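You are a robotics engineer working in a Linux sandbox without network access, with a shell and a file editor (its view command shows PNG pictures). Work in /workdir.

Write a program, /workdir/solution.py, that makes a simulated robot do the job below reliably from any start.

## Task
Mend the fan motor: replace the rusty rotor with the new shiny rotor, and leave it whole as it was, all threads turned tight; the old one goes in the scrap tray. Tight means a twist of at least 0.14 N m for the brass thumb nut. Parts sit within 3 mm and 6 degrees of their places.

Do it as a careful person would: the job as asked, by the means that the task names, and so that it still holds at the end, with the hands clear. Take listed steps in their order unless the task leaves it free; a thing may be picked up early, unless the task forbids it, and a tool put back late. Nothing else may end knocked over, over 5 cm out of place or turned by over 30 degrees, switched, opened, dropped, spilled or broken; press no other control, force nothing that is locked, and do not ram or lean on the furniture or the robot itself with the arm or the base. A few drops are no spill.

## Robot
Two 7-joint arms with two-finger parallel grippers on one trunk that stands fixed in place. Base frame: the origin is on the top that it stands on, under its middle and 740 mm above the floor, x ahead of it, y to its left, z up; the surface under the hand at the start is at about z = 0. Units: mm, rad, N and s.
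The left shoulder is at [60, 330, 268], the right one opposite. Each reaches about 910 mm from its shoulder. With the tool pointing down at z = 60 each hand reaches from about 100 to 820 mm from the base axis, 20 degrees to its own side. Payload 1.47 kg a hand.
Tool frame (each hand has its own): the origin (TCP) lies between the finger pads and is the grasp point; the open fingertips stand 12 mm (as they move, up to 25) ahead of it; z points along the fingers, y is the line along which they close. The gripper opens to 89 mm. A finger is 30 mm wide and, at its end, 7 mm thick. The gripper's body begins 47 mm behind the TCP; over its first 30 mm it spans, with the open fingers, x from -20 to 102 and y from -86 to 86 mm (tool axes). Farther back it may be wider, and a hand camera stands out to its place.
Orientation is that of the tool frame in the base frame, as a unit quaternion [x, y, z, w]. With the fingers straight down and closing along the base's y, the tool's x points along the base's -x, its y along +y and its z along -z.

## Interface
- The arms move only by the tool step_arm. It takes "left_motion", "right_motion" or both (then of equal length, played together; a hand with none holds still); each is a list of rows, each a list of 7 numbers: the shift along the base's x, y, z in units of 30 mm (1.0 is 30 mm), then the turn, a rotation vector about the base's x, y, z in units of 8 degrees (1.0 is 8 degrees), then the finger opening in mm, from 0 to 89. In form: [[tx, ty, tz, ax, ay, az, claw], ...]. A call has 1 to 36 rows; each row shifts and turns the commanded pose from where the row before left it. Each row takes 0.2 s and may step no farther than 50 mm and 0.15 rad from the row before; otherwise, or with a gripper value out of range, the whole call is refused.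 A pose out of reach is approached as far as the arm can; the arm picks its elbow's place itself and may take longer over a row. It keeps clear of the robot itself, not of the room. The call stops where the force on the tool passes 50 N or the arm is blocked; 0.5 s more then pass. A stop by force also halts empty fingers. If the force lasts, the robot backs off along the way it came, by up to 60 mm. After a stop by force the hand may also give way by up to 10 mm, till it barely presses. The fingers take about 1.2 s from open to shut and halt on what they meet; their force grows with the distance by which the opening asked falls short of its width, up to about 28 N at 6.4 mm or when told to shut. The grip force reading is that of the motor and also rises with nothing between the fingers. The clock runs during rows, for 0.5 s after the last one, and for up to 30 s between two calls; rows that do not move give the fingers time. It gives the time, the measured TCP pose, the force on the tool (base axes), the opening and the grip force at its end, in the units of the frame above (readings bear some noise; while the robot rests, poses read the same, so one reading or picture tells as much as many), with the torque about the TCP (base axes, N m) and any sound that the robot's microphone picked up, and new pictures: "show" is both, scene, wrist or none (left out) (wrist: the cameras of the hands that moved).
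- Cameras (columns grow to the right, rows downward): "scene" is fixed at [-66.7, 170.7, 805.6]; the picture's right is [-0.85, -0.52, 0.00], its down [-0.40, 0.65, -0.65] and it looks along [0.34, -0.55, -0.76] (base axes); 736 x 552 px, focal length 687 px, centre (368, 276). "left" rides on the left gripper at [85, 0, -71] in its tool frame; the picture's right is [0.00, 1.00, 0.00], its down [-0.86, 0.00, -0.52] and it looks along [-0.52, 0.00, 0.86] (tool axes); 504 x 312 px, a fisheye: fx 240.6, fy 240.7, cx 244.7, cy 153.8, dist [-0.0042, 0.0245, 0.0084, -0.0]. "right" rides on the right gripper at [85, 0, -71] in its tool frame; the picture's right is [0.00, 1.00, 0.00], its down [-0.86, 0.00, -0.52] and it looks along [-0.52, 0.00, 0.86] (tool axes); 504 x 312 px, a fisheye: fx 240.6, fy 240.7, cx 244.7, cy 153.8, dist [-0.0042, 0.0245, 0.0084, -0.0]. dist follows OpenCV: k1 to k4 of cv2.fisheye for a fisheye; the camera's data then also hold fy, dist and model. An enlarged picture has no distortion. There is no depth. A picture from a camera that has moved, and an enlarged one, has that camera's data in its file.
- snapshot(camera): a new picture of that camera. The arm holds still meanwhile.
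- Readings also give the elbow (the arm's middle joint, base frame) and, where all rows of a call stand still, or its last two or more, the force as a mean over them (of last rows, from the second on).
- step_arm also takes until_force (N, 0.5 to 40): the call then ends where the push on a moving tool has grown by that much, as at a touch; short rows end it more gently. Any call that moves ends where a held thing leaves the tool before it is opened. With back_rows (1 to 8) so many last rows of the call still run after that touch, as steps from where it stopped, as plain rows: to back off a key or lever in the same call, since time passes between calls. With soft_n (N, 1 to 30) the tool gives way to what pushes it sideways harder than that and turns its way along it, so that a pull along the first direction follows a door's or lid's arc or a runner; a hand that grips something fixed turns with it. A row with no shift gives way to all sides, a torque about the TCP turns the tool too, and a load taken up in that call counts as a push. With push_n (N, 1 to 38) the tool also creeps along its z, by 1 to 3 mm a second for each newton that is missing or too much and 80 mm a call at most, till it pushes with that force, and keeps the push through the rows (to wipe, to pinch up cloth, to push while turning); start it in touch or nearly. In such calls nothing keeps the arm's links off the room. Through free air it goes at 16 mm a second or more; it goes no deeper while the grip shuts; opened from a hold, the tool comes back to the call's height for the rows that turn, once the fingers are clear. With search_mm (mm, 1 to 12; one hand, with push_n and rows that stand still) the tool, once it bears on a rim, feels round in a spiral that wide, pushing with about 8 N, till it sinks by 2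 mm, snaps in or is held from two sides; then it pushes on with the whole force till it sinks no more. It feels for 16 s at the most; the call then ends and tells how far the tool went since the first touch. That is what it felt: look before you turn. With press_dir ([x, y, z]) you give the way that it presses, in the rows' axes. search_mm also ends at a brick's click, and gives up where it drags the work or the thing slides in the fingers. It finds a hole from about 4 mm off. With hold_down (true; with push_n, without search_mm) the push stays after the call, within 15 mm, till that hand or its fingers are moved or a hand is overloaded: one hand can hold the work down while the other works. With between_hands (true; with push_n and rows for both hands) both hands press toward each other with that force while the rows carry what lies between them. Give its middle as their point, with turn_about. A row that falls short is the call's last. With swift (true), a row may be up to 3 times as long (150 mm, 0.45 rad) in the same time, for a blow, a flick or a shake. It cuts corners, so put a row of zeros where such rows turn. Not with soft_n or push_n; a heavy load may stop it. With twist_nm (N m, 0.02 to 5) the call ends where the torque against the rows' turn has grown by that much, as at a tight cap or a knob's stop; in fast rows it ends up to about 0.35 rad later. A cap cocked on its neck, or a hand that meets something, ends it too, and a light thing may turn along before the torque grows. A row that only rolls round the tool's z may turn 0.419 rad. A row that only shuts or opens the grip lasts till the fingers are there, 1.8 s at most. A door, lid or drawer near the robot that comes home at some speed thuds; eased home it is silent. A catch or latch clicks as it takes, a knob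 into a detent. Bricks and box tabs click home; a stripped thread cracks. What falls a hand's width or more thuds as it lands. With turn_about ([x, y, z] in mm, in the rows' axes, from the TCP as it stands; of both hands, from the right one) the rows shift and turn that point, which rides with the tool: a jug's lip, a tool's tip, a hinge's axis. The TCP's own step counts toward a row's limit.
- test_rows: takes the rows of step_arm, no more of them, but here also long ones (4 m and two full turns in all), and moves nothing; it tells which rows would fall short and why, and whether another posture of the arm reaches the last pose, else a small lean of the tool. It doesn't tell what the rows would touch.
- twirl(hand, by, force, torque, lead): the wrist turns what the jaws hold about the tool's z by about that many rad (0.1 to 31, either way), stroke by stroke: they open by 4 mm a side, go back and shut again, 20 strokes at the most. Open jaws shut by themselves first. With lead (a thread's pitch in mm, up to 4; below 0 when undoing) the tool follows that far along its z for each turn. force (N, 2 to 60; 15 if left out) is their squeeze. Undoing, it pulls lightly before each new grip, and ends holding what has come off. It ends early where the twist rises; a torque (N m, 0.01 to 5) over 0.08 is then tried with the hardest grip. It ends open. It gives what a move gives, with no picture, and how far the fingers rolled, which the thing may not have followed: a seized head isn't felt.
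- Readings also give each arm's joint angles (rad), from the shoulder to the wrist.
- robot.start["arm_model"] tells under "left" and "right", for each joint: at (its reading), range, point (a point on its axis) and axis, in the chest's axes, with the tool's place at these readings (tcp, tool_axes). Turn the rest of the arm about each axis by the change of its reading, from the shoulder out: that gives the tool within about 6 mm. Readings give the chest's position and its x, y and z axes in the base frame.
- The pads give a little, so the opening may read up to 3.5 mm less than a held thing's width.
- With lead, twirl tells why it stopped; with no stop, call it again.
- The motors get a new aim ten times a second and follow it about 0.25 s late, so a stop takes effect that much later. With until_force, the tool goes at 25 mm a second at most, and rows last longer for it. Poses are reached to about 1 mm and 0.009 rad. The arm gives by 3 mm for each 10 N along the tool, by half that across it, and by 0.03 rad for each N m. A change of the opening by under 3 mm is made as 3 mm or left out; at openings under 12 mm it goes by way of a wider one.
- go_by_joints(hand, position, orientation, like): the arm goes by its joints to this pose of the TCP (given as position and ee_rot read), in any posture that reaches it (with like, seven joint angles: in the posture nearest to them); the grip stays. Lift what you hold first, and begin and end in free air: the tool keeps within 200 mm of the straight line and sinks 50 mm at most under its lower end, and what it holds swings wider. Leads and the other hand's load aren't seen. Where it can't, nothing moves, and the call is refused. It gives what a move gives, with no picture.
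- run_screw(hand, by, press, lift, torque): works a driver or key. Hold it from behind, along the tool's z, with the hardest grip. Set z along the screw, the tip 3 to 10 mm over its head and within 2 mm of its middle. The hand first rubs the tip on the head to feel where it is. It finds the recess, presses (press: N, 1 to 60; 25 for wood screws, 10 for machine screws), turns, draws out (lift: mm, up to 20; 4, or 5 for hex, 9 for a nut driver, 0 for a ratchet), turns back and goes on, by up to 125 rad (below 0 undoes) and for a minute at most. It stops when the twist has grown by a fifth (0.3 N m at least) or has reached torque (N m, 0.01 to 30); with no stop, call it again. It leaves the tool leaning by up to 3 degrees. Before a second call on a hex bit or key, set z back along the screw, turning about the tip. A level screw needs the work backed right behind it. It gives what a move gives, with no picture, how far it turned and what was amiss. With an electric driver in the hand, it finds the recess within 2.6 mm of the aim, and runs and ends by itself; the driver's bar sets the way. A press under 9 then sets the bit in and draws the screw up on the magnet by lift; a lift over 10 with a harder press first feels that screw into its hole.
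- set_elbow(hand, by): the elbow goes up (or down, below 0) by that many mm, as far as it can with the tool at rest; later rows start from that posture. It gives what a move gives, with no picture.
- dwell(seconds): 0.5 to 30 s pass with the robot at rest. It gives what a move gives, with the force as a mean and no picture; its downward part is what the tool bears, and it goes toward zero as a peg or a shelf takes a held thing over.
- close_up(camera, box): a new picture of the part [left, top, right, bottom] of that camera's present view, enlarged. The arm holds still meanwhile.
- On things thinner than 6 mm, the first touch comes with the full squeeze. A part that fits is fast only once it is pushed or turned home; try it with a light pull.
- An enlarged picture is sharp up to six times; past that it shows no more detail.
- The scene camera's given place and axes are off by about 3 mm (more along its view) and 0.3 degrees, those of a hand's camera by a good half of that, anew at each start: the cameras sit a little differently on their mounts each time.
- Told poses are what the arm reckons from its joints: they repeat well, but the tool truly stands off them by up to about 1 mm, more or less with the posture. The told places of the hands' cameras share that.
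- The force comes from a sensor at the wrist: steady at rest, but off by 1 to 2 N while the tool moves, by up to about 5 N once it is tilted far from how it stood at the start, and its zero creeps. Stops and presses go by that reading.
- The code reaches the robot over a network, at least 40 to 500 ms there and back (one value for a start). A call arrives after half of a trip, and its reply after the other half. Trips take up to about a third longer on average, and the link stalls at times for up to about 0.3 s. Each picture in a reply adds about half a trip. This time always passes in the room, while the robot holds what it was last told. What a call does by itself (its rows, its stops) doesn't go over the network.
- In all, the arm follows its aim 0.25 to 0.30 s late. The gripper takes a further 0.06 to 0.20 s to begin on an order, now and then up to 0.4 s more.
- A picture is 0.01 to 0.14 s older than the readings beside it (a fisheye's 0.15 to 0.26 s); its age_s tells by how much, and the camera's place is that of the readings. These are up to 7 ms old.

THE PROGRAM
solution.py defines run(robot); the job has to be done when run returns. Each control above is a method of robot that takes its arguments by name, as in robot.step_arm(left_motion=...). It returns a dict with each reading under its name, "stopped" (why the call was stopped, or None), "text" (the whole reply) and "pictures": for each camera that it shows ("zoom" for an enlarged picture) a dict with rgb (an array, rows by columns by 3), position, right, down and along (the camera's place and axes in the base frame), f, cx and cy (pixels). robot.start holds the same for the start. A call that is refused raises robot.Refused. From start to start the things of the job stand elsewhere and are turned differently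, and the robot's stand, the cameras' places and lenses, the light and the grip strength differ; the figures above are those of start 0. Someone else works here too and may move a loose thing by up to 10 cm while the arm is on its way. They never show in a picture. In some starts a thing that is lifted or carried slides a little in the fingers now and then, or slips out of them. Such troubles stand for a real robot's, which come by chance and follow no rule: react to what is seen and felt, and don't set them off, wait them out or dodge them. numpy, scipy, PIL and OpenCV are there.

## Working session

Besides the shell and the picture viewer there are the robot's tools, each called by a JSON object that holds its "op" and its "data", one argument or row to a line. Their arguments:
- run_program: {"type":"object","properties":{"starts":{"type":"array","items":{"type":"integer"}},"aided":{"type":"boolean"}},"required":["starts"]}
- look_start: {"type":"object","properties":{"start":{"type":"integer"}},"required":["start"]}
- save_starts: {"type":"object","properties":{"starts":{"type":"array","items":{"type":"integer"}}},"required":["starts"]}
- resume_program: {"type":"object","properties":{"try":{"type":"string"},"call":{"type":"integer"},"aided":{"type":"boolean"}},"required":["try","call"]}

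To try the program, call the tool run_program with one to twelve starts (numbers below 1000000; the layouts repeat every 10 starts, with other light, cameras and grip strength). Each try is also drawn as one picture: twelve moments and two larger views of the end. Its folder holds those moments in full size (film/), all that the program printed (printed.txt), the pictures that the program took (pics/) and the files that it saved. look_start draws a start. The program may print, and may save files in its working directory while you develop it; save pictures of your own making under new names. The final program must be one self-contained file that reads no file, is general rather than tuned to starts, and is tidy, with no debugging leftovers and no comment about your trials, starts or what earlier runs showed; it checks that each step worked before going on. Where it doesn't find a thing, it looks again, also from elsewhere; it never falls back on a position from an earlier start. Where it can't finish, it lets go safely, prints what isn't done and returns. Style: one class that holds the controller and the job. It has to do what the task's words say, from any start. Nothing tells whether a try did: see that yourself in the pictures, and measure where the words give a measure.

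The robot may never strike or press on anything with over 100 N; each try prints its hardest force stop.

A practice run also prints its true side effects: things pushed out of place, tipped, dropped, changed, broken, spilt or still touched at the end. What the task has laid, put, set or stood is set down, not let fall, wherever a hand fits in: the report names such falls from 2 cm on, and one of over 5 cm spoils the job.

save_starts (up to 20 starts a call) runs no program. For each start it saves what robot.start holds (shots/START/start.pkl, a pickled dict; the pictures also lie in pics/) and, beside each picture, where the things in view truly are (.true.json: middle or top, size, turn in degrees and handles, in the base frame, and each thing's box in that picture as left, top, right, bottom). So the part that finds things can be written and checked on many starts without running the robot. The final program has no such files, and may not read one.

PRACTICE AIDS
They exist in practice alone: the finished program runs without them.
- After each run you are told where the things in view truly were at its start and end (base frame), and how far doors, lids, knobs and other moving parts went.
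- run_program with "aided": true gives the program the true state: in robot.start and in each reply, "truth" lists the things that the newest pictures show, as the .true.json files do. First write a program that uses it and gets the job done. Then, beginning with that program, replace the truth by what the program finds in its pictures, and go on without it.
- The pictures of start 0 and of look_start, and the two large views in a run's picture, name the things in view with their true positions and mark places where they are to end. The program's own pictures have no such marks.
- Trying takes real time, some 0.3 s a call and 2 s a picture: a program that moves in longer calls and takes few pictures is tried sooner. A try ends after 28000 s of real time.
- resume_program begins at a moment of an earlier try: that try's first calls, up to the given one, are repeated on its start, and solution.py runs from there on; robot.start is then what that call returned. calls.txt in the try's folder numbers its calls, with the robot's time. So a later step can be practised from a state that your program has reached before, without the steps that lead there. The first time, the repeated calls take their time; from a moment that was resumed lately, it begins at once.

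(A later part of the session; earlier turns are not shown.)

```bash
cd /workdir && ls && cat mk.sh lg.sh && wc -l src/*.py && sed -n 1,420p src/main.py
```

```text
__pycache__
lg.sh
lib0.py
mk.sh
mont.py
ortho.py
pics
runs
shots
solution.py
src
start0
tmp
util.py
#!/bin/bash
cd /workdir
if [ "$1" = final ]; then cp src/main.py solution.py; else cat src/main.py src/dev.py > solution.py; fi
python -m py_compile solution.py && wc -l solution.py
#!/bin/bash
# lg.sh run from-call to-call
awk -v a=$2 -v b=$3 '{ if ($1 ~ /^[0-9]+$/) n=$1; if (n>=a && n<=b) print }' runs/$1/log.txt | sed -E 's/(right|left) joints allow a turn about the tool.s z of: \[[^]]*\]( \|)?//; s/ +/ /g; s/\[ /[/g; s/ \]/]/g; s/ r[0-9]+ / /; s/\[[-0-9. ]+\] ([0-9.]+\))$/\1/' | grep -v -E "${4:-^$}" | cut -c1-${5:-210}
   61 src/dev.py
  837 src/main.py
  169 src/vis.py
 1067 total
"""Mends the fan motor: swaps the rusty rotor for the shiny one and closes the motor again.

One hand does the work and finds every part with its own camera, by fitting edge models.
Lengths are in mm, headings in degrees; a part's frame has its origin under its middle.
"""
from types import SimpleNamespace

import cv2
import numpy as np
from scipy.optimize import least_squares
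from scipy.spatial import KDTree
from scipy.spatial.transform import Rotation

UP = np.array([0.0, 0.0, 1.0])


def turn(rotvec):
    return Rotation.from_rotvec(rotvec).as_matrix()


def rotvec_of(rot):
    return Rotation.from_matrix(rot).as_rotvec()


def yawed(degrees):
    return turn(UP * np.radians(degrees))


def yaw_of(rot):
    return np.degrees(np.arctan2(rot[1, 0], rot[0, 0]))


def wrap(degrees, period=360):
    return (degrees + period / 2) % period - period / 2


def pointing_down(heading):
    """The tool's orientation with its fingers down and its camera toward the heading."""
    return yawed(heading) @ np.diag([1.0, -1.0, -1.0])


def at_height(place, z):
    return np.array([place[0], place[1], z], float)


def apart(a, b):
    return np.hypot(a[0] - b[0], a[1] - b[1])


# ---------------------------------------------------------------------------------------------
# Edge models

def ring(radius, z, colour, wall=0.0, count=32, at=(0, 0)):
    """Edge points of a circle: x, y, z, outward normal, height of the wall below it, contrast."""
    angles = (np.arange(count) + 0.5) * 2 * np.pi / count
    return np.array([[at[0] + radius * c, at[1] + radius * s, z, c, s, wall, *colour]
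                     for c, s in zip(np.cos(angles), np.sin(angles))])


def box(length, width, z, colour, wall=0.0, count=(12, 9), at=(0, 0), yaw=0):
    """Edge points of a rectangle, in the form that ring gives."""
    along, across = ((np.arange(n) + 1) / (n + 1) - 0.5 for n in count)
    sides = [[t * length, sign * width / 2, 0, sign] for sign in (-1, 1) for t in along]
    sides += [[sign * length / 2, t * width, sign, 0] for sign in (-1, 1) for t in across]
    rot = yawed(yaw)[:2, :2]
    return np.array([[*rot @ np.add(side[:2], at), z, *rot @ side[2:], wall, *colour] for side in sides])


def shifted(shape, offset):
    return shape + np.r_[offset, np.zeros(6)]


# Contrasts: weights on the relative red, green and blue inside an edge against outside it.
DARK, PALE, WOOD = (-0.33, -0.33, -0.33), (-1, 0, 1.3), (1.5, -0.5, -1.5)
BLUE, BRASS, RED = (-1, 0, 1), (0, 1, -1), (1, -1, 0)

STUD_OFFSET, STUD_TOP, SHAFT_TOP = 48, 125, 165
NUT_SEAT, COVER_SEAT, SPACER_SEAT, ROTOR_SEAT = 115, 90, 95, 40
REST_TOP, REST_HALF, SOCKET_OFFSET, SOCKET_SEAT, TRAY_FLOOR = 10, 100, 55, 12, 4

PLATE = box(159.4, 119.2, 10.5, BLUE, wall=10)
REST = box(2 * REST_HALF, 2 * REST_HALF, REST_TOP, WOOD, wall=10, count=(9, 9))
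SOCKET = ring(4.5, 30, DARK, count=12)
TRAY = box(180, 130, 32, RED, wall=32, count=(8, 6))
NUT = np.vstack([ring(10.75, 14.5, BRASS, wall=9), ring(2.8, 14.5, DARK, count=10)])
SLOTS = np.vstack([box(13.9, 5.9, 25.2, DARK, count=(3, 1), at=(24, 0), yaw=yaw) for yaw in range(30, 360, 60)])
EARS = np.vstack([ring(radius, 25, colour, count=10, at=(x, 0))
                  for x in (-STUD_OFFSET, STUD_OFFSET) for radius, colour in ((7.5, PALE), (3.4, DARK))])
COVER = np.vstack([SLOTS, EARS, ring(7.3, 42.3, BRASS, count=12)])
SPACER = np.vstack([ring(7.9, 16, PALE, wall=16, count=24), ring(4.7, 16, DARK, count=12)])
ROTOR = ring(21.8, 51.5, PALE, count=40)
LYING_ROTOR = box(32, 42, 26, BRASS, count=(5, 6))
MOTOR_TOP = np.vstack([shifted(SLOTS, (0, 0, COVER_SEAT)),
                       *(shifted(NUT, (x, 0, NUT_SEAT)) for x in (-STUD_OFFSET, STUD_OFFSET))])


# ---------------------------------------------------------------------------------------------
# Vision. A view is a picture with its camera; its mount is the measured error of the camera's
# told place and axes.

def make_view(picture, mount):
    return SimpleNamespace(cam=picture, mount=mount, rgb=picture['rgb'].astype(np.float32) + 12,
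                           eye=np.array(picture['position'], float),
                           axes=np.array([picture[key] for key in ('right', 'down', 'along')], float))


def project(view, points, mount=None):
    cam, mount = view.cam, view.mount if mount is None else mount
    local = ((points - view.eye) @ view.axes.T - mount[:3]) @ turn(mount[3:])
    if cam.get('model') == 'fisheye':
        off = np.maximum(np.hypot(local[..., 0], local[..., 1]), 1e-6)
        angle = np.arctan2(off, local[..., 2])
        scale = angle * np.polyval([*cam['dist'][::-1], 1], angle ** 2) / off
    else:
        scale = 1 / np.maximum(local[..., 2], 1e-6)
    return local[..., :2] * (scale * cam['f'])[..., None] + [cam['cx'], cam['cy']]


def colours(view, points):
    """The colours at a two-dimensional array of points, NaN outside the picture."""
    pixels = (project(view, points) - 0.5).astype(np.float32)
    return cv2.remap(view.rgb, pixels, None, cv2.INTER_LINEAR, borderValue=(np.nan,) * 3)


def level_grid(centre, half, step):
    axes = [c + step * np.arange(-h, h + 1) for c, h in zip(centre, half)]
    return np.stack(np.broadcast_arrays(axes[0][:, None], axes[1], centre[2]), -1)


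def search(view, shape, centre, reach, step, yaws=(0,)):
    """Finds the best match of an upright shape at the centre's height: place, turn and score."""
    pad = int(np.hypot(shape[:, 0], shape[:, 1]).max() / step) + 4
    half = (np.broadcast_to(reach, 2) / step).astype(int)
    grid, layers = level_grid(centre, half + pad, step), {}

    def window(array, offset):
        i, j = np.round(offset / step).astype(int) + pad
        return array[i:i + 2 * half[0] + 1, j:j + 2 * half[1] + 1]

    def contrast(point, normal, z, colour):
        key = (z, *colour)
        if key not in layers:
            layers[key] = np.log(colours(view, grid + z * UP)) @ colour.astype(np.float32)
        return window(layers[key], point - 1.3 * step * normal) - window(layers[key], point + 1.3 * step * normal)

    places, scores = window(grid, np.zeros(2)), []
    for yaw in yaws:
        rot, total = yawed(yaw)[:2, :2], 0
        for edge in shape:
            point, normal = rot @ edge[:2], rot @ edge[3:5]
            value = contrast(point, normal, edge[2], edge[6:])
            if edge[5]:
                facing = places[..., :2] @ normal < (view.eye[:2] - point) @ normal
                value = np.where(facing, contrast(point, normal, edge[2] - edge[5], edge[6:]), value)
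            total = total + np.nan_to_num(np.clip(value / 0.3, -0.5, 1))
        scores.append(total / len(shape))
    k, i, j = np.unravel_index(np.argmax(scores), np.shape(scores))
    return places[i, j].copy(), yawed(yaws[k]), float(scores[k][i, j])


def edges(view, shape, place, rot, mount, reach):
    """Seeks each of a shape's edges within reach along its normal.

    Gives the model points that found one, the pixels found, the vectors that turn a pixel error
    into millimetres across the edge, and the share of the model that lies in the picture.
    """
    view = SimpleNamespace(**{**vars(view), 'mount': mount})
    points, normals = shape[:, :3].copy(), np.c_[shape[:, 3:5], np.zeros(len(shape))]
    facing = np.sum(((view.eye - place) @ rot - points) * normals, 1) > 0
    points[:, 2] -= facing * shape[:, 5]
    world, outward = place + points @ rot.T, normals @ rot.T
    sideways, pixel = np.cross(rot[:, 2], outward), project(view, world)
    stretch = np.stack([project(view, world + way) - pixel for way in (outward, sideways)], -1)
    gauge = np.linalg.pinv(stretch)[:, 0]
    step = np.median(np.linalg.norm(gauge, axis=1)) / 2
    shifts = np.arange(-int(reach / step) - 8, int(reach / step) + 9) * step
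    line = world[:, None] + shifts[:, None] * outward[:, None]
    profile = sum(colours(view, line + k * step * sideways[:, None]) for k in (-3, 0, 3))
    seen = np.isfinite(profile).all((1, 2))
    profile, shifts, each = np.nan_to_num(profile, nan=1), shifts[5:-5], np.arange(len(shape))
    inner, outer = (sum(profile[:, k:k + len(shifts)] for k in ks) for ks in (range(5), range(6, 11)))
    value = np.sum(2 * (inner - outer) / (inner + outer) * shape[:, None, 6:], -1)
    peak = (value >= np.roll(value, 1, 1)) & (value > np.roll(value, -1, 1))
    best = np.argmax((peak * np.tanh(value / 0.4) / (1 + (shifts / reach) ** 2))[:, 3:-3], 1) + 3
    good = seen & peak[each, best] & (value[each, best] > 0.1)
    near = best[:, None] + np.arange(-3, 4)
    jump = (inner - outer)[each[:, None], near]
    weight = np.sum(jump * jump[:, 3:4], -1)
    weight = np.maximum(weight - 0.75 * weight.max(1, keepdims=True), 1e-9)
    shift = np.sum(weight * shifts[near], 1) / weight.sum(1)
    return points[good], project(view, world + shift[:, None] * outward)[good], gauge[good], seen.mean()


def fit(views, shape, place, rot, slack, reach, mount_slack=(0,) * 6):
    """Fits a shape's pose to its edges in the views.

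    slack is how far the pose may be off, in mm and rad along the shape's own axes; mount_slack is
    the same for the camera. Gives the pose, the mount and the share of the edges that agree.
    """
    spread = np.r_[slack, mount_slack]
    free = spread > 0

    def unpack(values):
        change = np.zeros(len(spread))
        change[free] = values * spread[free]
        return place + rot @ change[:3], rot @ turn(change[3:6]), views[0].mount + change[6:]

    def errors(values):
        now_place, now_rot, mount = unpack(values)
        return np.concatenate([np.sum((project(view, now_place + points @ now_rot.T, mount) - pixels) * gauge, 1)
                               for view, (points, pixels, gauge, _) in zip(views, found)])

    values = np.zeros(free.sum())
    distance = np.linalg.norm(place + rot @ shape[:, :3].mean(0) - views[0].eye)
    grain = max(0.15, 0.5 * distance / views[0].cam['f'])
    for width in (reach, reach / 2, reach / 4, 0):
        width = max(width, 4 * grain)
        found = [edges(view, shape, *unpack(values), width) for view in views]
        for _ in range(4):
            error = errors(values)
            slope = np.array([errors(values + 1e-3 * unit) - error for unit in np.eye(len(values))]) / 1e-3
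            weighted = slope / (1 + (4 * error / width) ** 2) / grain ** 2
            values -= np.linalg.solve(weighted @ slope.T + np.eye(len(values)), weighted @ error + values)
    seen = max(sum(f[3] for f in found), 0.6 * len(views)) * len(shape)
    return (*unpack(values), np.sum(np.abs(errors(values)) < 3 * grain) / seen)


def clutter(views, centre, reach):
    """Points of the table around the centre that have the colour of wood in none of the views."""
    step, bare = 6, False
    grid = level_grid(at_height(centre, 0), np.array(reach) // step, step)
    for view in views:
        red, green, blue = cv2.blur(np.log(colours(view, grid)), (2, 2)).transpose(2, 0, 1)
        warmth, redness, light = (c - np.nanpercentile(c, 60) for c in (red - blue, red - green, red))
        wood = (warmth > -0.15) & (warmth < 0.8) & (redness < 0.45) & (light > -0.7)
        bare = bare | cv2.erode(wood.astype(np.uint8), np.ones((3, 3), np.uint8))
    return grid[bare == 0]


# ---------------------------------------------------------------------------------------------
# The job

def make_part(name, shape, grip, width, opening, height, discs):
    """grip is the TCP's height over the part's foot; discs (x, radius) cover its footprint."""
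    return SimpleNamespace(name=name, shape=shape, grip=grip, width=width, opening=opening, height=height,
                           discs=discs, radius=max(abs(x) + radius for x, radius in discs),
                           place=None, rot=np.eye(3), heading=None, seat=None, spot=None)


class FanMotorJob:
    TRAVEL_HEIGHT = 280
    NEAREST, FARTHEST = 220, 680    # reach from the shoulder at table height
    ROLL_ROW = 23.5                 # degrees in a row that only rolls
    PITCH = 1.0                     # of the studs' thread
    PRELOAD = 1.0                   # mm by which the hand leads a nut that it turns
    TIGHT = 0.14                    # N m

    def __init__(self, robot):
        self.robot, self.reply = robot, robot.start
        self.hand, self.claw, self.held, self.hold = 'left', 89, None, None
        self.mount = np.zeros(6)
        self.motor = self.rest = self.tray = self.socket = self.clutter = None
        self.nuts = [make_part(f'{which} nut', NUT, 28, 21.6, 32, 15, [(0, 11)]) for which in ('first', 'second')]
        self.cover = make_part('cover', COVER, 55, 23.5, 40, 42, [(0, 38), (-STUD_OFFSET, 8), (STUD_OFFSET, 8)])
        self.spacer = make_part('spacer', SPACER, 31.4, 15.4, 28, 16, [(0, 8)])
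        self.old_rotor = make_part('rusty rotor', None, 115, 7.8, 26, 125, [(0, 22)])
        self.new_rotor = make_part('shiny rotor', ROTOR, 115, 7.8, 26, 125, [(0, 22)])

    # ---- readings

    def reading(self, name):
        return np.array(self.reply[f'{self.hand}_{name}'], float)

    def pose(self):
        return self.reading('position'), Rotation.from_quat(self.reading('ee_rot')).as_matrix()

    def shoulder(self, hand=None):
        return at_height(self.robot.start['arm_model'][hand or self.hand]['point'][0], 0)

    def outward(self, place):
        """The heading from the shoulder to the place: with it the wrist is in the middle of its range."""
        way = place - self.shoulder()
        return np.degrees(np.arctan2(way[1], way[0]))

    def gripping(self, part):
        return abs(self.reading('opening') - part.width) < 2.5

    # ---- motion

    def row(self, shift=(0, 0, 0), rotvec=(0, 0, 0)):
        return [*map(float, np.divide(shift, 30)), *map(float, np.degrees(rotvec) / 8), self.claw]

    def claw_row(self, opening):
        self.claw = opening
        return self.row()

    def line_rows(self, shift, rotvec=(0, 0, 0), pace=45):
        count = int(max(np.linalg.norm(shift) / pace, np.linalg.norm(rotvec) / 0.14)) + 1
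        return [self.row(np.divide(shift, count), np.divide(rotvec, count))] * count

    def roll_rows(self, degrees):
        count = int(abs(degrees) / self.ROLL_ROW) + 1
        return [self.row(rotvec=UP * np.radians(degrees) / count)] * count

    def play(self, rows, **guards):
        """Runs rows on the working hand; tells whether they were stopped."""
        for first in range(0, len(rows), 36):
            self.reply = self.robot.step_arm(**{f'{self.hand}_motion': rows[first:first + 36]}, **guards)
            self.check_hold()
            if self.reply['stopped']:
                return True
        return False

    def check_hold(self):
        if self.held and not self.gripping(self.held):
            raise LookupError(f'the {self.held.name} slipped out of the fingers')

    def move(self, place, rot=None, pace=45, **guards):
        here, facing = self.pose()
        rotvec = np.zeros(3) if rot is None else rotvec_of(rot @ facing.T)
        return self.play(self.line_rows(place - here, rotvec, pace), **guards)

    def settle(self, place, rot=None):
        """Goes to a pose through free air and takes up the arm's remaining error."""
        for _ in range(3):
            if self.move(place, rot):
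                raise RuntimeError('the hand met something on its way')
            if np.linalg.norm(self.pose()[0] - place) < 0.25:
                break
        if np.linalg.norm(self.pose()[0] - place) > 2:
            raise RuntimeError('a place is out of reach')

    def rise(self, height):
        here = self.pose()[0]
        if here[2] < height - 2:
            self.move(at_height(here, height), pace=35)

    def roll_to(self, heading):
        here, facing = self.pose()
        middle = self.outward(here)
        degrees = wrap(heading - middle) - wrap(yaw_of(facing) - middle)
        if abs(degrees) > 8:
            self.play(self.roll_rows(degrees))

    def in_reach(self, poses):
        """Tells whether the arm can go through these poses from where it is."""
        rows, (here, facing) = [], self.pose()
        for place, rot in poses:
            rows.append(self.row(place - here, rotvec_of(rot @ facing.T)))
            here, facing = place, rot
        return 'every row is in reach' in self.robot.test_rows(**{f'{self.hand}_motion': rows})['text']

    def posture(self, place, rot):
        """Joint angles for a pose, with the elbow in the upright plane through shoulder and tool."""
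        model, chest = self.robot.start['arm_model'][self.hand], self.robot.start['chest position']

        def miss(angles):
            spin, shift = np.eye(3), np.array(chest, float)
            for axis, point, told, angle in zip(model['axis'], model['point'], model['at'], angles):
                joint = turn(np.multiply(axis, angle - told))
                spin, shift = spin @ joint, shift + spin @ (point - joint @ point)
            return np.r_[(spin @ model['tcp'] + shift - place) / 100,
                         rotvec_of(spin @ np.transpose(model['tool_axes']) @ rot.T), 0.01 * angles[2]]

        low, high = np.transpose(model['range'])
        outward = self.outward(place)
        guess = [np.radians(outward), -0.3, 0, 2.2, 0, 1.3, np.radians(wrap(outward - yaw_of(rot)))]
        return least_squares(miss, np.clip(guess, low + 0.03, high - 0.03), bounds=(low + 0.02, high - 0.02)).x

    def travel(self, place, height=TRAVEL_HEIGHT):
        """Goes over a place, high above the things and with the camera outward."""
        self.rise(min(height, self.TRAVEL_HEIGHT))
        place, rot = at_height(place, height), pointing_down(self.outward(place))
        try:
            self.reply = self.robot.go_by_joints(
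                hand=self.hand, position=place.tolist(), orientation=Rotation.from_matrix(rot).as_quat().tolist(),
                like=self.posture(place, rot).tolist())
            self.check_hold()
        except self.robot.Refused:
            self.roll_to(self.outward(self.pose()[0]))
            self.move(place, rot, pace=30)
        if np.linalg.norm(self.pose()[0] - place) > 10:
            raise RuntimeError('the arm cannot get to a place')

    def park(self, hand, aside=0):
        """Puts a hand high up before its shoulder; an elbow that stands far out is drawn in first."""
        self.hand, shoulder = hand, self.shoulder(hand)
        if abs(self.reading('elbow')[1]) > abs(shoulder[1]) + 70:
            self.reply = self.robot.set_elbow(hand=hand, by=120)
        self.travel(shoulder + [300, aside, 0], 420)

    # ---- looking

    def snapshot(self):
        return make_view(self.robot.snapshot(camera=self.hand)['pictures'][self.hand], self.mount)

    def look(self, point, size):
        """An enlarged picture of a region of this size about the point."""
        start, (here, facing) = self.robot.start, self.pose()
        start_rot = Rotation.from_quat(start[f'{self.hand}_ee_rot']).as_matrix()
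        point = start[f'{self.hand}_position'] + start_rot @ facing.T @ (point - here)
        view = make_view(start['pictures'][self.hand], self.mount)
        limit = np.array(view.rgb.shape[1::-1])
        half = np.clip(size / 2 * view.cam['f'] / np.linalg.norm(point - view.eye), 42, limit[1] / 2)
        middle = np.clip(project(view, point), half, limit - half)
        corners = [int(round(c)) for c in (*(middle - half), *(middle + half))]
        return make_view(self.robot.close_up(camera=self.hand, box=corners)['pictures']['zoom'], self.mount)

    def find_flat(self, view, shape, centre, reach, period, least):
        """The pose of a large thing on the table, or None."""
        place, rot, score = search(view, shape, at_height(centre, 0), reach, 4, np.arange(0, period, 4))
        return fit([view], shape, place, rot, (8, 8, 0, 0, 0, 0.1), 8)[:2] if score > least else None

    def follow(self, name, shape, pose, size, period, least):
        """Goes over a large thing and measures its pose anew, wherever nearby it has got to."""
        place, rot = pose
        for aside in ((0, 0, 0), (0, 0, 0), (40, 60, 0), (40, -60, 0)):
            self.travel(place + aside)
            found = fit([self.look(place, size)], shape, place, rot, (4, 4, 0, 0, 0, 0.05), 6)
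            if found[3] > least and apart(found[0], place) < 8 and not any(aside):
```

```bash
cd /workdir && sed -n 420,900p src/main.py; cat src/dev.py; cat util.py
```

```text
            if found[3] > least and apart(found[0], place) < 8 and not any(aside):
                return found[:2]
            found = self.find_flat(self.snapshot(), shape, place, 150, period, 0.55)
            if found:
                place, rot = found[0], yawed(yaw_of(rot) + wrap(yaw_of(found[1]) - yaw_of(rot), period))
        raise RuntimeError(f'the {name} is not to be seen')

    def visit_motor(self):
        self.motor = self.follow('motor', PLATE, self.motor, 210, 180, 0.45)

    def visit_rest(self):
        self.rest = self.follow('parts rest', REST, self.rest, 300, 90, 0.45)

    def seat_of(self, part):
        """Where the part belongs in the motor as it now stands."""
        return self.motor[0] + self.motor[1] @ part.seat[0], self.motor[1] @ part.seat[1]

    def remember_seat(self, part):
        part.seat = self.motor[1].T @ (part.place - self.motor[0]), self.motor[1].T @ part.rot

    def survey(self):
        """Finds motor, rest and tray from both hands, and gives the job to the hand nearer the motor."""
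        views = {}
        for hand in ('left', 'right'):
            self.park(hand)
        for self.hand in ('left', 'right'):
            views[self.hand] = self.snapshot()
        seen = [search(view, PLATE, np.array([240.0, 0, 0]), (160, 600), 4, np.arange(0, 180, 4))
                for view in views.values()]
        place = max(seen, key=lambda found: found[2])[0]
        working, idle = sorted(views, key=lambda hand: apart(self.shoulder(hand), place))
        self.hand, view = working, views[working]
        for aside in (0, 100, 200, None):
            middle = at_height((240, place[1]), 0)
            self.motor = self.motor or self.find_flat(view, PLATE, middle, (160, 450), 180, 0.55)
            self.rest = self.rest or self.find_flat(view, REST, middle, (160, 450), 90, 0.7)
            self.tray = self.tray or self.find_flat(view, TRAY, middle, (160, 450), 180, 0.7)
            if self.motor and self.rest and self.tray:
                break
            if aside is None:
                raise RuntimeError('motor, parts rest and tray are not all to be seen')
            self.travel(self.shoulder() * [1, 1 - aside / 330, 0] + [260, 0, 0], 450)
            view = self.snapshot()
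        self.clutter = clutter(views.values(), self.rest[0], (340, 560))
        side = np.sign(self.shoulder(idle)[1])
        if side * self.rest[0][1] > 40:
            self.park(idle, self.rest[0][1])
        self.hand = working

    def calibrate(self):
        """Measures the camera's mount and the motor together, from three headings."""
        place, rot = self.motor
        self.travel(place, 230)
        views = []
        for twist in (0, -90, 90):
            self.roll_to(self.outward(place) + twist)
            views.append(self.look(at_height(place, NUT_SEAT), 150))
        near = yaw_of(rot) + np.arange(-12, 13, 2)
        guesses = [search(view, MOTOR_TOP, place, 25, 1.5, near) for view in views]
        place, rot = np.mean([guess[0] for guess in guesses], 0), guesses[0][1]
        place, rot, self.mount, share = fit(views, MOTOR_TOP, place, rot, (3, 3, 0, 0, 0, 0.05), 4,
                                            (1.5, 1.5, 2.5, 0.002, 0.002, 0.002))
        if share < 0.5:
            raise RuntimeError('the top of the motor is not recognised')
        self.motor = place, rot
        for nut, x in zip(self.nuts, (STUD_OFFSET, -STUD_OFFSET)):
            nut.seat = np.array([x, 0, NUT_SEAT]), np.eye(3)
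        for part, z in ((self.cover, COVER_SEAT), (self.spacer, SPACER_SEAT), (self.old_rotor, ROTOR_SEAT)):
            part.seat = z * UP, np.eye(3)

    def study_rest(self):
        """Finds the shiny rotor and the empty socket, and chooses a spot for each part that comes off."""
        self.visit_rest()
        view, (place, rot) = self.look(at_height(self.rest[0], 40), 260), self.rest
        corners = [place + rot @ [x, y, 0] for x in (-SOCKET_OFFSET, SOCKET_OFFSET)
                   for y in (-SOCKET_OFFSET, SOCKET_OFFSET)]
        rotors = [search(view, ROTOR, corner + SOCKET_SEAT * UP, 8, 1.5) for corner in corners]
        best = int(np.argmax([found[2] for found in rotors]))
        if rotors[best][2] < 0.4:
            raise RuntimeError('the shiny rotor is not to be seen')
        self.new_rotor.place = rotors[best][0]
        del corners[best]
        self.socket = max((search(view, SOCKET, corner, 6, 1) for corner in corners), key=lambda found: found[2])[0]
        for part in (self.spacer, self.cover, *self.nuts):
            part.spot = self.choose_spot(part)

    # ---- room for the parts and the hand

    def floor_at(self, place):
        local = (place - self.rest[0]) @ self.rest[1]
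        return REST_TOP * (np.abs(local[..., :2]).max(-1) < REST_HALF)

    def obstacles(self, part):
        """What stands around, other than the part, as upright cylinders: x, y, radius, top."""
        things = [(self.motor[0], 58, SHAFT_TOP), (self.motor[0], 95, 12), (self.tray[0], 110, 32),
                  (self.socket, 14, 30), (self.shoulder('left'), 70, 400), (self.shoulder('right'), 70, 400),
                  (np.array([25, 0]), 55, 400)]
        if part is not self.new_rotor and self.new_rotor.place[2] < ROTOR_SEAT - 10:
            things += [(self.new_rotor.place, 22, SOCKET_SEAT + 55), (self.new_rotor.place, 5, SOCKET_SEAT + 125)]
        for other in (self.cover, self.spacer, *self.nuts):
            if other is not part and other.spot:
                place, rot = other.spot[:2]
                things += [(place + x * rot[:, 0], radius + 8, place[2] + other.height) for x, radius in other.discs]
        known = np.array([[place[0], place[1], radius, top] for place, radius, top in things])
        unknown = self.clutter[self.floor_at(self.clutter) == 0, :2]
        unknown = unknown[(np.linalg.norm(unknown[:, None] - known[:, :2], axis=2) > known[:, 2] + 25).all(1)]
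        return np.vstack([known, np.c_[unknown, np.tile([0, 400], (len(unknown), 1))]])

    @staticmethod
    def hand_room(tcp, heading, opening, obstacles):
        """The least sideways gap between the hand at this pose and the obstacles that reach up to it."""
        x, y = ((obstacles[:, :2] - tcp[:2]) @ yawed(heading)[:2, :2]).T
        blocks = ((-15, 15, opening / 2 + 12, -26), (-20, 20, opening / 2 + 45, 18), (0, 102, 35, 47),
                  (-65, 65, 70, 77))
        gaps = [np.where(obstacles[:, 3] > tcp[2] + behind - 4,
                         np.hypot(x - np.clip(x, back, front), y - np.clip(y, -side, side)) - obstacles[:, 2], np.inf)
                for back, front, side, behind in blocks]
        return np.min(gaps)

    def choose_spot(self, part):
        """A free place, on the rest if possible, with the part's turn there and the hand's heading."""
        obstacles = self.obstacles(part)
        grid = level_grid(self.rest[0], (28, 56), 8).reshape(-1, 3)
        edge = np.abs((grid - self.rest[0]) @ self.rest[1])[:, :2].max(1) - REST_HALF
        arm = grid - self.shoulder()
        reach = np.linalg.norm(arm, axis=1)
        past_trunk = self.shoulder() + arm * np.clip(-arm @ self.shoulder() / reach ** 2, 0, 1)[:, None]
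        on_rest = edge < -part.discs[0][1] - 8
        usable = (on_rest | (edge > part.radius + 22)) & (reach > self.NEAREST) & (reach < self.FARTHEST)
        usable &= (np.linalg.norm(past_trunk, axis=1) > 125) & (grid[:, 0] > 100)
        usable &= KDTree(obstacles[:, :2]).query(grid[:, :2])[0] > part.radius + 25
        grid[:, 2] = on_rest * REST_TOP
        cost = np.where(on_rest, -edge, 200 + edge) + 0.2 * reach
        in_hand = yaw_of(self.motor[1]) - self.outward(self.motor[0])
        for place in grid[usable][np.argsort(cost[usable])]:
            for twist in (0, 30, -30, 60, -60, 90, -90, 120, -120):
                heading = self.outward(place) + twist
                rot, tcp = yawed(heading + in_hand), place + part.grip * UP
                room = min(np.min(np.linalg.norm(obstacles[:, :2] - (place + x * rot[:, 0])[:2], axis=1)
                                  - obstacles[:, 2]) - radius for x, radius in part.discs)
                if room > 10 and self.hand_room(tcp, heading, part.opening, obstacles) > 10:
                    tool = pointing_down(heading)
                    if self.in_reach([(at_height(place, self.TRAVEL_HEIGHT), tool), (tcp, tool)]):
                        return place, rot, heading
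        raise RuntimeError(f'there is no room to put the {part.name} down')

    # ---- handling

    def sight(self, part, reach):
        """Measures the part's pose from near by; tells whether it is there."""
        size = 2 * part.radius + 2 * reach + 20
        view = self.look(part.place + part.shape[:, 2].mean() * UP, size)
        is_cover = part is self.cover
        yaws = yaw_of(part.rot) + (np.arange(-90, 90, 4) if is_cover and reach > 20 else np.zeros(1))
        place, rot, score = search(view, part.shape, part.place, reach, 1.5 if reach > 20 else 0.8, yaws)
        place, rot, _, share = fit([view], part.shape, place, rot, (2, 2, 0, 0, 0, 0.05 * is_cover), 2)
        if score < 0.4 or share < 0.45:
            return False
        part.place, part.rot = place, rot
        return True

    def hover(self, part, heading):
        """Brings the open fingers over the part, just clear of its top."""
        over = part.place + (part.height + 40) * UP
        self.claw = part.opening
        self.roll_to(heading)
        self.move(at_height(over, max(over[2], SHAFT_TOP + 40)), pointing_down(heading))
        self.move(over)

    def close_on(self, part):
        """Lowers the open fingers round the part and shuts them; tells whether they hold it."""
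        tcp, facing = part.place + part.grip * UP, pointing_down(yaw_of(self.pose()[1]))
        self.move(at_height(tcp, self.pose()[0][2]), facing)
        if self.move(tcp, until_force=4):
            return False
        self.settle(tcp, facing)
        self.play([self.claw_row(0), self.row()])
        if not self.gripping(part):
            self.play([self.claw_row(part.opening)])
            return False
        here, facing = self.pose()
        self.held, self.hold = part, (facing.T @ (part.place - here) * [1, 0, 1], facing.T @ part.rot)
        return True

    def release(self):
        part, self.held = self.held, None
        here, facing = self.pose()
        part.place, part.rot = here + facing @ self.hold[0], yawed(yaw_of(facing @ self.hold[1]))
        self.play([self.claw_row(part.opening), self.row()])

    def lift(self, distance):
        """Draws the held part straight up, and fails if it sticks."""
        for _ in range(3):
            goal = self.pose()[0] + distance * UP
            if not self.move(goal, until_force=9):
                return
            distance = goal[2] - self.pose()[0][2]
        raise RuntimeError(f'the {self.held.name} sticks')

    def take_from_motor(self, part, distance):
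        for _ in range(3):
            self.visit_motor()
            part.place, part.rot = self.seat_of(part)
            self.claw = part.opening
            self.move(at_height(part.place, SHAFT_TOP + 35))
            if part.shape is not None:
                if not self.sight(part, 4):
                    continue
                self.remember_seat(part)
            if self.close_on(part):
                return self.lift(distance)
        raise RuntimeError(f'the {part.name} cannot be gripped')

    def pick_up(self, part, distance=12):
        """Takes a part from the rest or the table, wherever nearby it now stands."""
        for _ in range(4):
            self.travel(part.place)
            if not self.sight(part, 12) and not self.sight(part, 115):
                continue
            heading = self.outward(part.place) if part.spot is None else part.spot[2]
            self.hover(part, heading)
            if self.sight(part, 5) and self.close_on(part):
                part.spot = None
                return self.lift(distance)
        raise RuntimeError(f'the {part.name} cannot be picked up')

    def put_aside(self):
        part = self.held
        self.visit_rest()
        place, _, heading = part.spot
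        tcp = place + part.grip * UP
        self.travel(place)
        self.roll_to(heading)
        self.move(tcp + 15 * UP, pointing_down(heading), pace=35)
        self.move(tcp - 4 * UP, pace=3, until_force=2.5)
        self.release()
        part.place[2] = place[2]
        part.spot = part.place, part.rot, heading
        self.rise(self.TRAVEL_HEIGHT)

    def check_in_hand(self):
        """Measures how the held part sits between the fingers."""
        part, (here, facing) = self.held, self.pose()
        place, rot = here + facing @ self.hold[0], facing @ self.hold[1]
        size = 2 * part.radius + 25
        view = self.look(place + part.shape[:, 2].mean() * UP, size)
        place, rot, _, share = fit([view], part.shape, place, rot, (1, 1, 0, 0, 0, 0.03 * (part is self.cover)), 2)
        return place, rot, share

    def lower_into(self, place, rot, entry, heading):
        """Lowers the held part to this pose from its entry height; gives how far short it stopped."""
        part = self.held
        if part is self.cover:
            heading = yaw_of(rot @ self.hold[1].T)
        facing = pointing_down(heading)
        tcp = place - facing @ self.hold[0]
        self.roll_to(heading)
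        self.move(at_height(tcp, self.TRAVEL_HEIGHT - 5), facing)
        self.settle(tcp + (entry + 5) * UP, facing)
        self.move(tcp - 2 * UP, pace=4, until_force=4)
        return self.pose()[0][2] - tcp[2]

    def put_in_motor(self, part, entry):
        self.visit_motor()
        self.check_in_hand()
        place, rot = self.seat_of(part)
        short = self.lower_into(place, rot, entry, self.outward(place))
        if abs(short) > 2:
            raise RuntimeError(f'the {part.name} does not go home')
        self.release()
        self.move(at_height(self.pose()[0], SHAFT_TOP + 35), pace=20)
        if part is not self.spacer:
            self.sight(part, 4)

    # ---- the nuts

    def stroke_range(self, nut):
        """How far the hand can roll to either side at the nut."""
        tcp, middle = nut.place + nut.grip * UP, self.outward(nut.place)
        for half in (140, 120, 100, 80, 60):
            if self.in_reach([(tcp, pointing_down(middle + twist)) for twist in (0, -half, 0, half)]):
                return half
        raise RuntimeError(f'the hand cannot turn at the {nut.name}')

    def regrip(self, nut, degrees, shift):
        """Lets go of the nut and rolls back; gives the force and torque of the empty hand."""
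        self.held = None
        self.play([self.claw_row(nut.opening - 2), self.row(shift * UP), *self.roll_rows(degrees)])
        return self.reading('contact_force')[2], self.reading('ft_torque')[2]

    def unscrew(self, nut):
        for _ in range(3):
            self.visit_motor()
            nut.place, nut.rot = self.seat_of(nut)
            half = self.stroke_range(nut)
            self.claw = nut.opening
            self.move(at_height(nut.place, SHAFT_TOP + 15))
            if not self.sight(nut, 4):
                continue
            self.remember_seat(nut)
            self.roll_to(self.outward(nut.place) - half)
            zero = self.reading('contact_force')[2]
            if self.close_on(nut):
                break
        else:
            raise RuntimeError(f'the {nut.name} cannot be gripped')
        advance = self.PITCH * 2 * half / 360
        for _ in range(int(11 / advance)):
            self.play([self.claw_row(0), self.row((advance + self.PRELOAD) * UP), *self.roll_rows(2 * half),
                       self.row()])
            if self.reading('contact_force')[2] - zero > -1.6 and self.gripping(nut):
                here = self.pose()[0]
                self.held = nut
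                if not self.move(here + 14 * UP, pace=3, until_force=5):
                    return
                self.move(here)
            zero = self.regrip(nut, -2 * half, -self.PRELOAD)[0]
        raise RuntimeError(f'the {nut.name} does not come off')

    def screw_on(self, nut):
        self.visit_motor()
        self.check_in_hand()
        nut.place, nut.rot = self.seat_of(nut)
        half, seat = self.stroke_range(nut), nut.place
        self.lower_into(seat, nut.rot, STUD_TOP - NUT_SEAT, self.outward(seat) + half)
        advance, zero = self.PITCH * 2 * half / 360, 0
        for _ in range(int(13 / advance)):
            if self.play([self.claw_row(0), self.row(-(advance + self.PRELOAD) * UP), *self.roll_rows(-2 * half),
                          self.row()], twist_nm=0.12):
                break
            lowest = seat[2] + nut.grip - self.pose()[0][2]
            self.regrip(nut, 2 * half, self.PRELOAD + max(lowest, 0))
        else:
            raise RuntimeError(f'the {nut.name} does not run down its stud')
        self.tighten(nut)

    def tighten(self, nut):
        here, facing = self.pose()
        back = wrap(self.outward(here) + 45 - yaw_of(facing))
        zero = self.regrip(nut, back, 0)[1]
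        self.settle(nut.place + nut.grip * UP)
        self.play([self.claw_row(0), self.row()])
        twists = []
        for _ in range(12):
            self.play(self.roll_rows(-4), twist_nm=0.35)
            twists.append(self.reading('ft_torque')[2] - zero)
        self.play([self.claw_row(nut.opening), self.row()])
        self.move(at_height(here, SHAFT_TOP + 15), pace=20)
        self.sight(nut, 4)
        if np.mean(twists[-6:]) < self.TIGHT:
            print(f'the {nut.name} is not tight')

    # ---- the rusty rotor

    def scrap(self):
        """Stands the rotor's foot in the tray and leans it over, pivoting in the pads, till it lies."""
        self.tray = self.follow('scrap tray', TRAY, self.tray, 260, 180, 0.45)
        place, rot = self.tray
        length, lean = 107, np.radians(20)
        plans = []
        for way in (rot[:, 0], -rot[:, 0]):
            for flip in (0, 180):
                heading = np.degrees(np.arctan2(way[1], way[0])) + flip
                facing = turn(np.cross(UP, way) * lean) @ pointing_down(heading)
                foot = place - 60 * way + TRAY_FLOOR * UP - 8 * facing[:, 2]
                path = [foot + (length * np.sin(a) + 6 * min((a - lean) / 0.2, 1)) * way
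                        + max(length * np.cos(a) + 4 * np.sin(a), (length - 21) * np.cos(a) + 22 * np.sin(a)) * UP
                        for a in np.radians(np.arange(20, 81, 4))]
                plans.append((abs(wrap(heading - self.outward(place))), heading, facing, path))
        for _, heading, facing, path in sorted(plans, key=lambda plan: plan[0]):
            above = at_height(path[0], 200)
            if self.in_reach([(self.pose()[0], pointing_down(heading)), (above, facing), (path[0], facing),
                              (path[-1], facing), (at_height(path[-1], 200), facing)]):
                break
        else:
            raise RuntimeError('the tray is out of reach')
        self.roll_to(heading)
        self.move(above, facing, pace=20)
        self.move(path[0] + 15 * UP, facing, pace=25)
        self.move(path[0] - 10 * UP, pace=3, until_force=1.5)
        self.play([self.row(b - a) for a, b in zip([self.pose()[0], *path[1:]], path[1:])], until_force=12)
        self.release()
        self.move(at_height(self.pose()[0], 200), pace=25)
        self.move(at_height(place, self.TRAVEL_HEIGHT), pointing_down(heading))
        self.roll_to(self.outward(place))
        search(self.look(place, 220), LYING_ROTOR, place, 80, 2, np.arange(0, 180, 10))

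    # ---- the whole job

    def run(self):
        self.survey()
        self.calibrate()
        self.study_rest()
        for nut in self.nuts:
            self.unscrew(nut)
            self.put_aside()
        self.take_from_motor(self.cover, 60)
        self.put_aside()
        self.take_from_motor(self.spacer, 75)
        self.put_aside()
        self.old_rotor.seat = at_height(self.spacer.seat[0], ROTOR_SEAT), np.eye(3)
        self.take_from_motor(self.old_rotor, 60)
        self.scrap()
        self.new_rotor.seat = self.old_rotor.seat
        self.pick_up(self.new_rotor, 25)
        self.put_in_motor(self.new_rotor, 60)
        self.pick_up(self.spacer)
        self.put_in_motor(self.spacer, SHAFT_TOP - SPACER_SEAT)
        self.pick_up(self.cover)
        self.put_in_motor(self.cover, 60)
        for nut in reversed(self.nuts):
            self.pick_up(nut)
            self.screw_on(nut)
        self.visit_motor()


def run(robot):
    FanMotorJob(robot).run()


# ======================= development wrapper (never in the final file) =======================
import functools, traceback, time as _time, pickle as _pickle
np.set_printoptions(precision=2, suppress=True, linewidth=250)
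_LOG = open('log.txt', 'w', buffering=1)
def _w(*a): print(*a, file=_LOG)
def _f(x):
    if isinstance(x, SimpleNamespace): return getattr(x, 'name', 'view')
    if isinstance(x, np.ndarray):
        if x.shape == (3, 3): return 'yaw%.1f/tilt%.1f' % (yaw_of(x), np.degrees(np.arccos(min(1, abs(x[2, 2])))))
        return str(x) if x.size < 8 else 'arr%d' % len(x)
    if isinstance(x, (tuple, list)): return '(' + ' '.join(_f(v) for v in x) + ')' if len(x) < 8 else 'list%d' % len(x)
    if isinstance(x, (float, np.floating)): return '%.2f' % x
    return str(x)[:40]
class _Proxy:
    def __init__(s, robot):
        s.r = robot; s.start = robot.start; s.Refused = robot.Refused; s.n = 0; s.truth = {}; s.job = None; s.t0 = _time.time()
        s.note_truth(robot.start)
    def note_truth(s, r):
        seen = {}
        for t in r.get('truth') or []:
            if 'centre' in t and t['name'] not in ('blue work t-shirt',):
                seen.setdefault(t['name'], []).append((*[int(v) for v in t['centre']], int(t['yaw']), t.get('tilt')))
        for k, v in seen.items():
            if not set(v) <= set(s.truth.get(k, [])):
                _w('        T', k, ' '.join(str(x).replace(' ', '') for x in v)); s.truth[k] = v
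    def __getattr__(s, name):
        def call(**kw):
            try: r = getattr(s.r, name)(**kw)
            except s.Refused as e:
                _w('      REFUSED', name, str(e)[:300]); raise
            s.n += 1; h = s.job.hand
            extra = {k: v for k, v in kw.items() if k in ('until_force', 'twist_nm', 'push_n', 'search_mm', 'box', 'by')}
            rows = kw.get(h + '_motion')
            if name == 'test_rows': _w('   %3d test' % s.n, r['text'][:160].replace('\n', ' '))
            elif name in ('snapshot', 'close_up'): _w('   %3d' % s.n, name, kw.get('box', ''))
            else:
                R = Rotation.from_quat(r[h + '_ee_rot']).as_matrix()
                txt = [l for l in r['text'].split('\n') if not l.startswith(('left_', 'right_', 'chest', 't:', 'stops so far', 'truth')) and l.strip() and 'joints allow' not in l]
                _w('   %3d %s%s t%.1f r%.0f' % (s.n, name[:4], len(rows) if rows else '', r['t'], _time.time() - s.t0), np.array(r[h + '_position']), _f(R), 'F', np.array(r[h + '_contact_force']), 'T', np.array(r[h + '_ft_torque']), 'op', r[h + '_opening'], r[h + '_grip_force'], 'q3 %.2f' % r[h + '_joint angles'][2], extra or '', ' | '.join(txt)[:330])
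            s.note_truth(r)
            return r
        return call
def _trace(fn, name, skip=0, enter=False):
    @functools.wraps(fn)
    def g(*a, **k):
        if enter: _w('==', name, *[_f(x) for x in a[skip:]])
        out = fn(*a, **k)
        if out is not None: _w('      ->', name, *([] if enter else [_f(x) for x in a[skip:][:3]]), '=>', _f(out))
        return out
    return g
search = _trace(search, 'search', 1); fit = _trace(fit, 'fit', 1)
for _n in ('survey calibrate study_rest choose_spot sight close_on release take_from_motor pick_up put_aside check_in_hand lower_into put_in_motor stroke_range unscrew screw_on tighten scrap visit_motor visit_rest recover'.split()):
    if hasattr(FanMotorJob, _n): setattr(FanMotorJob, _n, _trace(getattr(FanMotorJob, _n), _n, 1, True))
def run(robot):
    p = _Proxy(robot); p.job = FanMotorJob(p)
    try: p.job.run()
    except Exception:
        _w(traceback.format_exc()); print(traceback.format_exc()[-600:])
    print('calls', p.n, 't', p.job.reply['t'], 'real', round(_time.time() - p.t0))
import json, numpy as np, cv2
from PIL import Image
def load(path):
    c=json.load(open(path[:-4]+'.json'))
    c['rgb']=np.array(Image.open(path).convert('RGB'))
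    for k in ('position','right','down','along'): c[k]=np.array(c[k],float)
    return c
def draw(view,shape,place,rot,scale=2,found=None,im=None,col=(0,255,0)):
    if im is None: im=cv2.resize(view.cam['rgb'],None,fx=scale,fy=scale,interpolation=cv2.INTER_CUBIC).copy()
    p,n=view.outline(shape,place,rot)
    for u in view.project(place+p@rot.T): cv2.circle(im,tuple(((u*scale-.5)*16).astype(int).tolist()),20,col,-1,cv2.LINE_AA,4)
    return im
LAY={0:((207,-288,-92),(215,-34,-88),(272,-86),(231,-563,-109)),1:((189,-61,-91),(143,151,-85),(203,101),(250,-376,-84)),2:((261,-281,-86),(201,-15,-76),(268,-54),(269,-518,-81)),3:((185,-146,-70),(192,152,-87),(251,100),(192,-399,-89)),4:((219,93,-84),(235,387,-94),(286,328),(186,-169,-93)),5:((210,-261,-92),(186,-37,-70),(257,-70),(253,-564,-86)),6:((252,-264,-78),(185,-30,-90),(240,-85),(281,-554,-91)),7:((205,-322,-78),(171,-57,-87),(229,-110),(202,-551,-66)),8:((232,-304,-104),(197,-28,-77),(263,-70),(231,-517,-87)),9:((226,43,-112),(224,305,-92),(277,247),(169,-186,-90))}
def grid(ims,cols,out):
    w=max(i.shape[1] for i in ims);h=max(i.shape[0] for i in ims)
    W=np.zeros((h*((len(ims)+cols-1)//cols),w*cols,3),np.uint8)
    for k,i in enumerate(ims): W[h*(k//cols):h*(k//cols)+i.shape[0],w*(k%cols):w*(k%cols)+i.shape[1]]=i
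    Image.fromarray(W).save(out)
np.set_printoptions(precision=2,suppress=True,linewidth=200)
```

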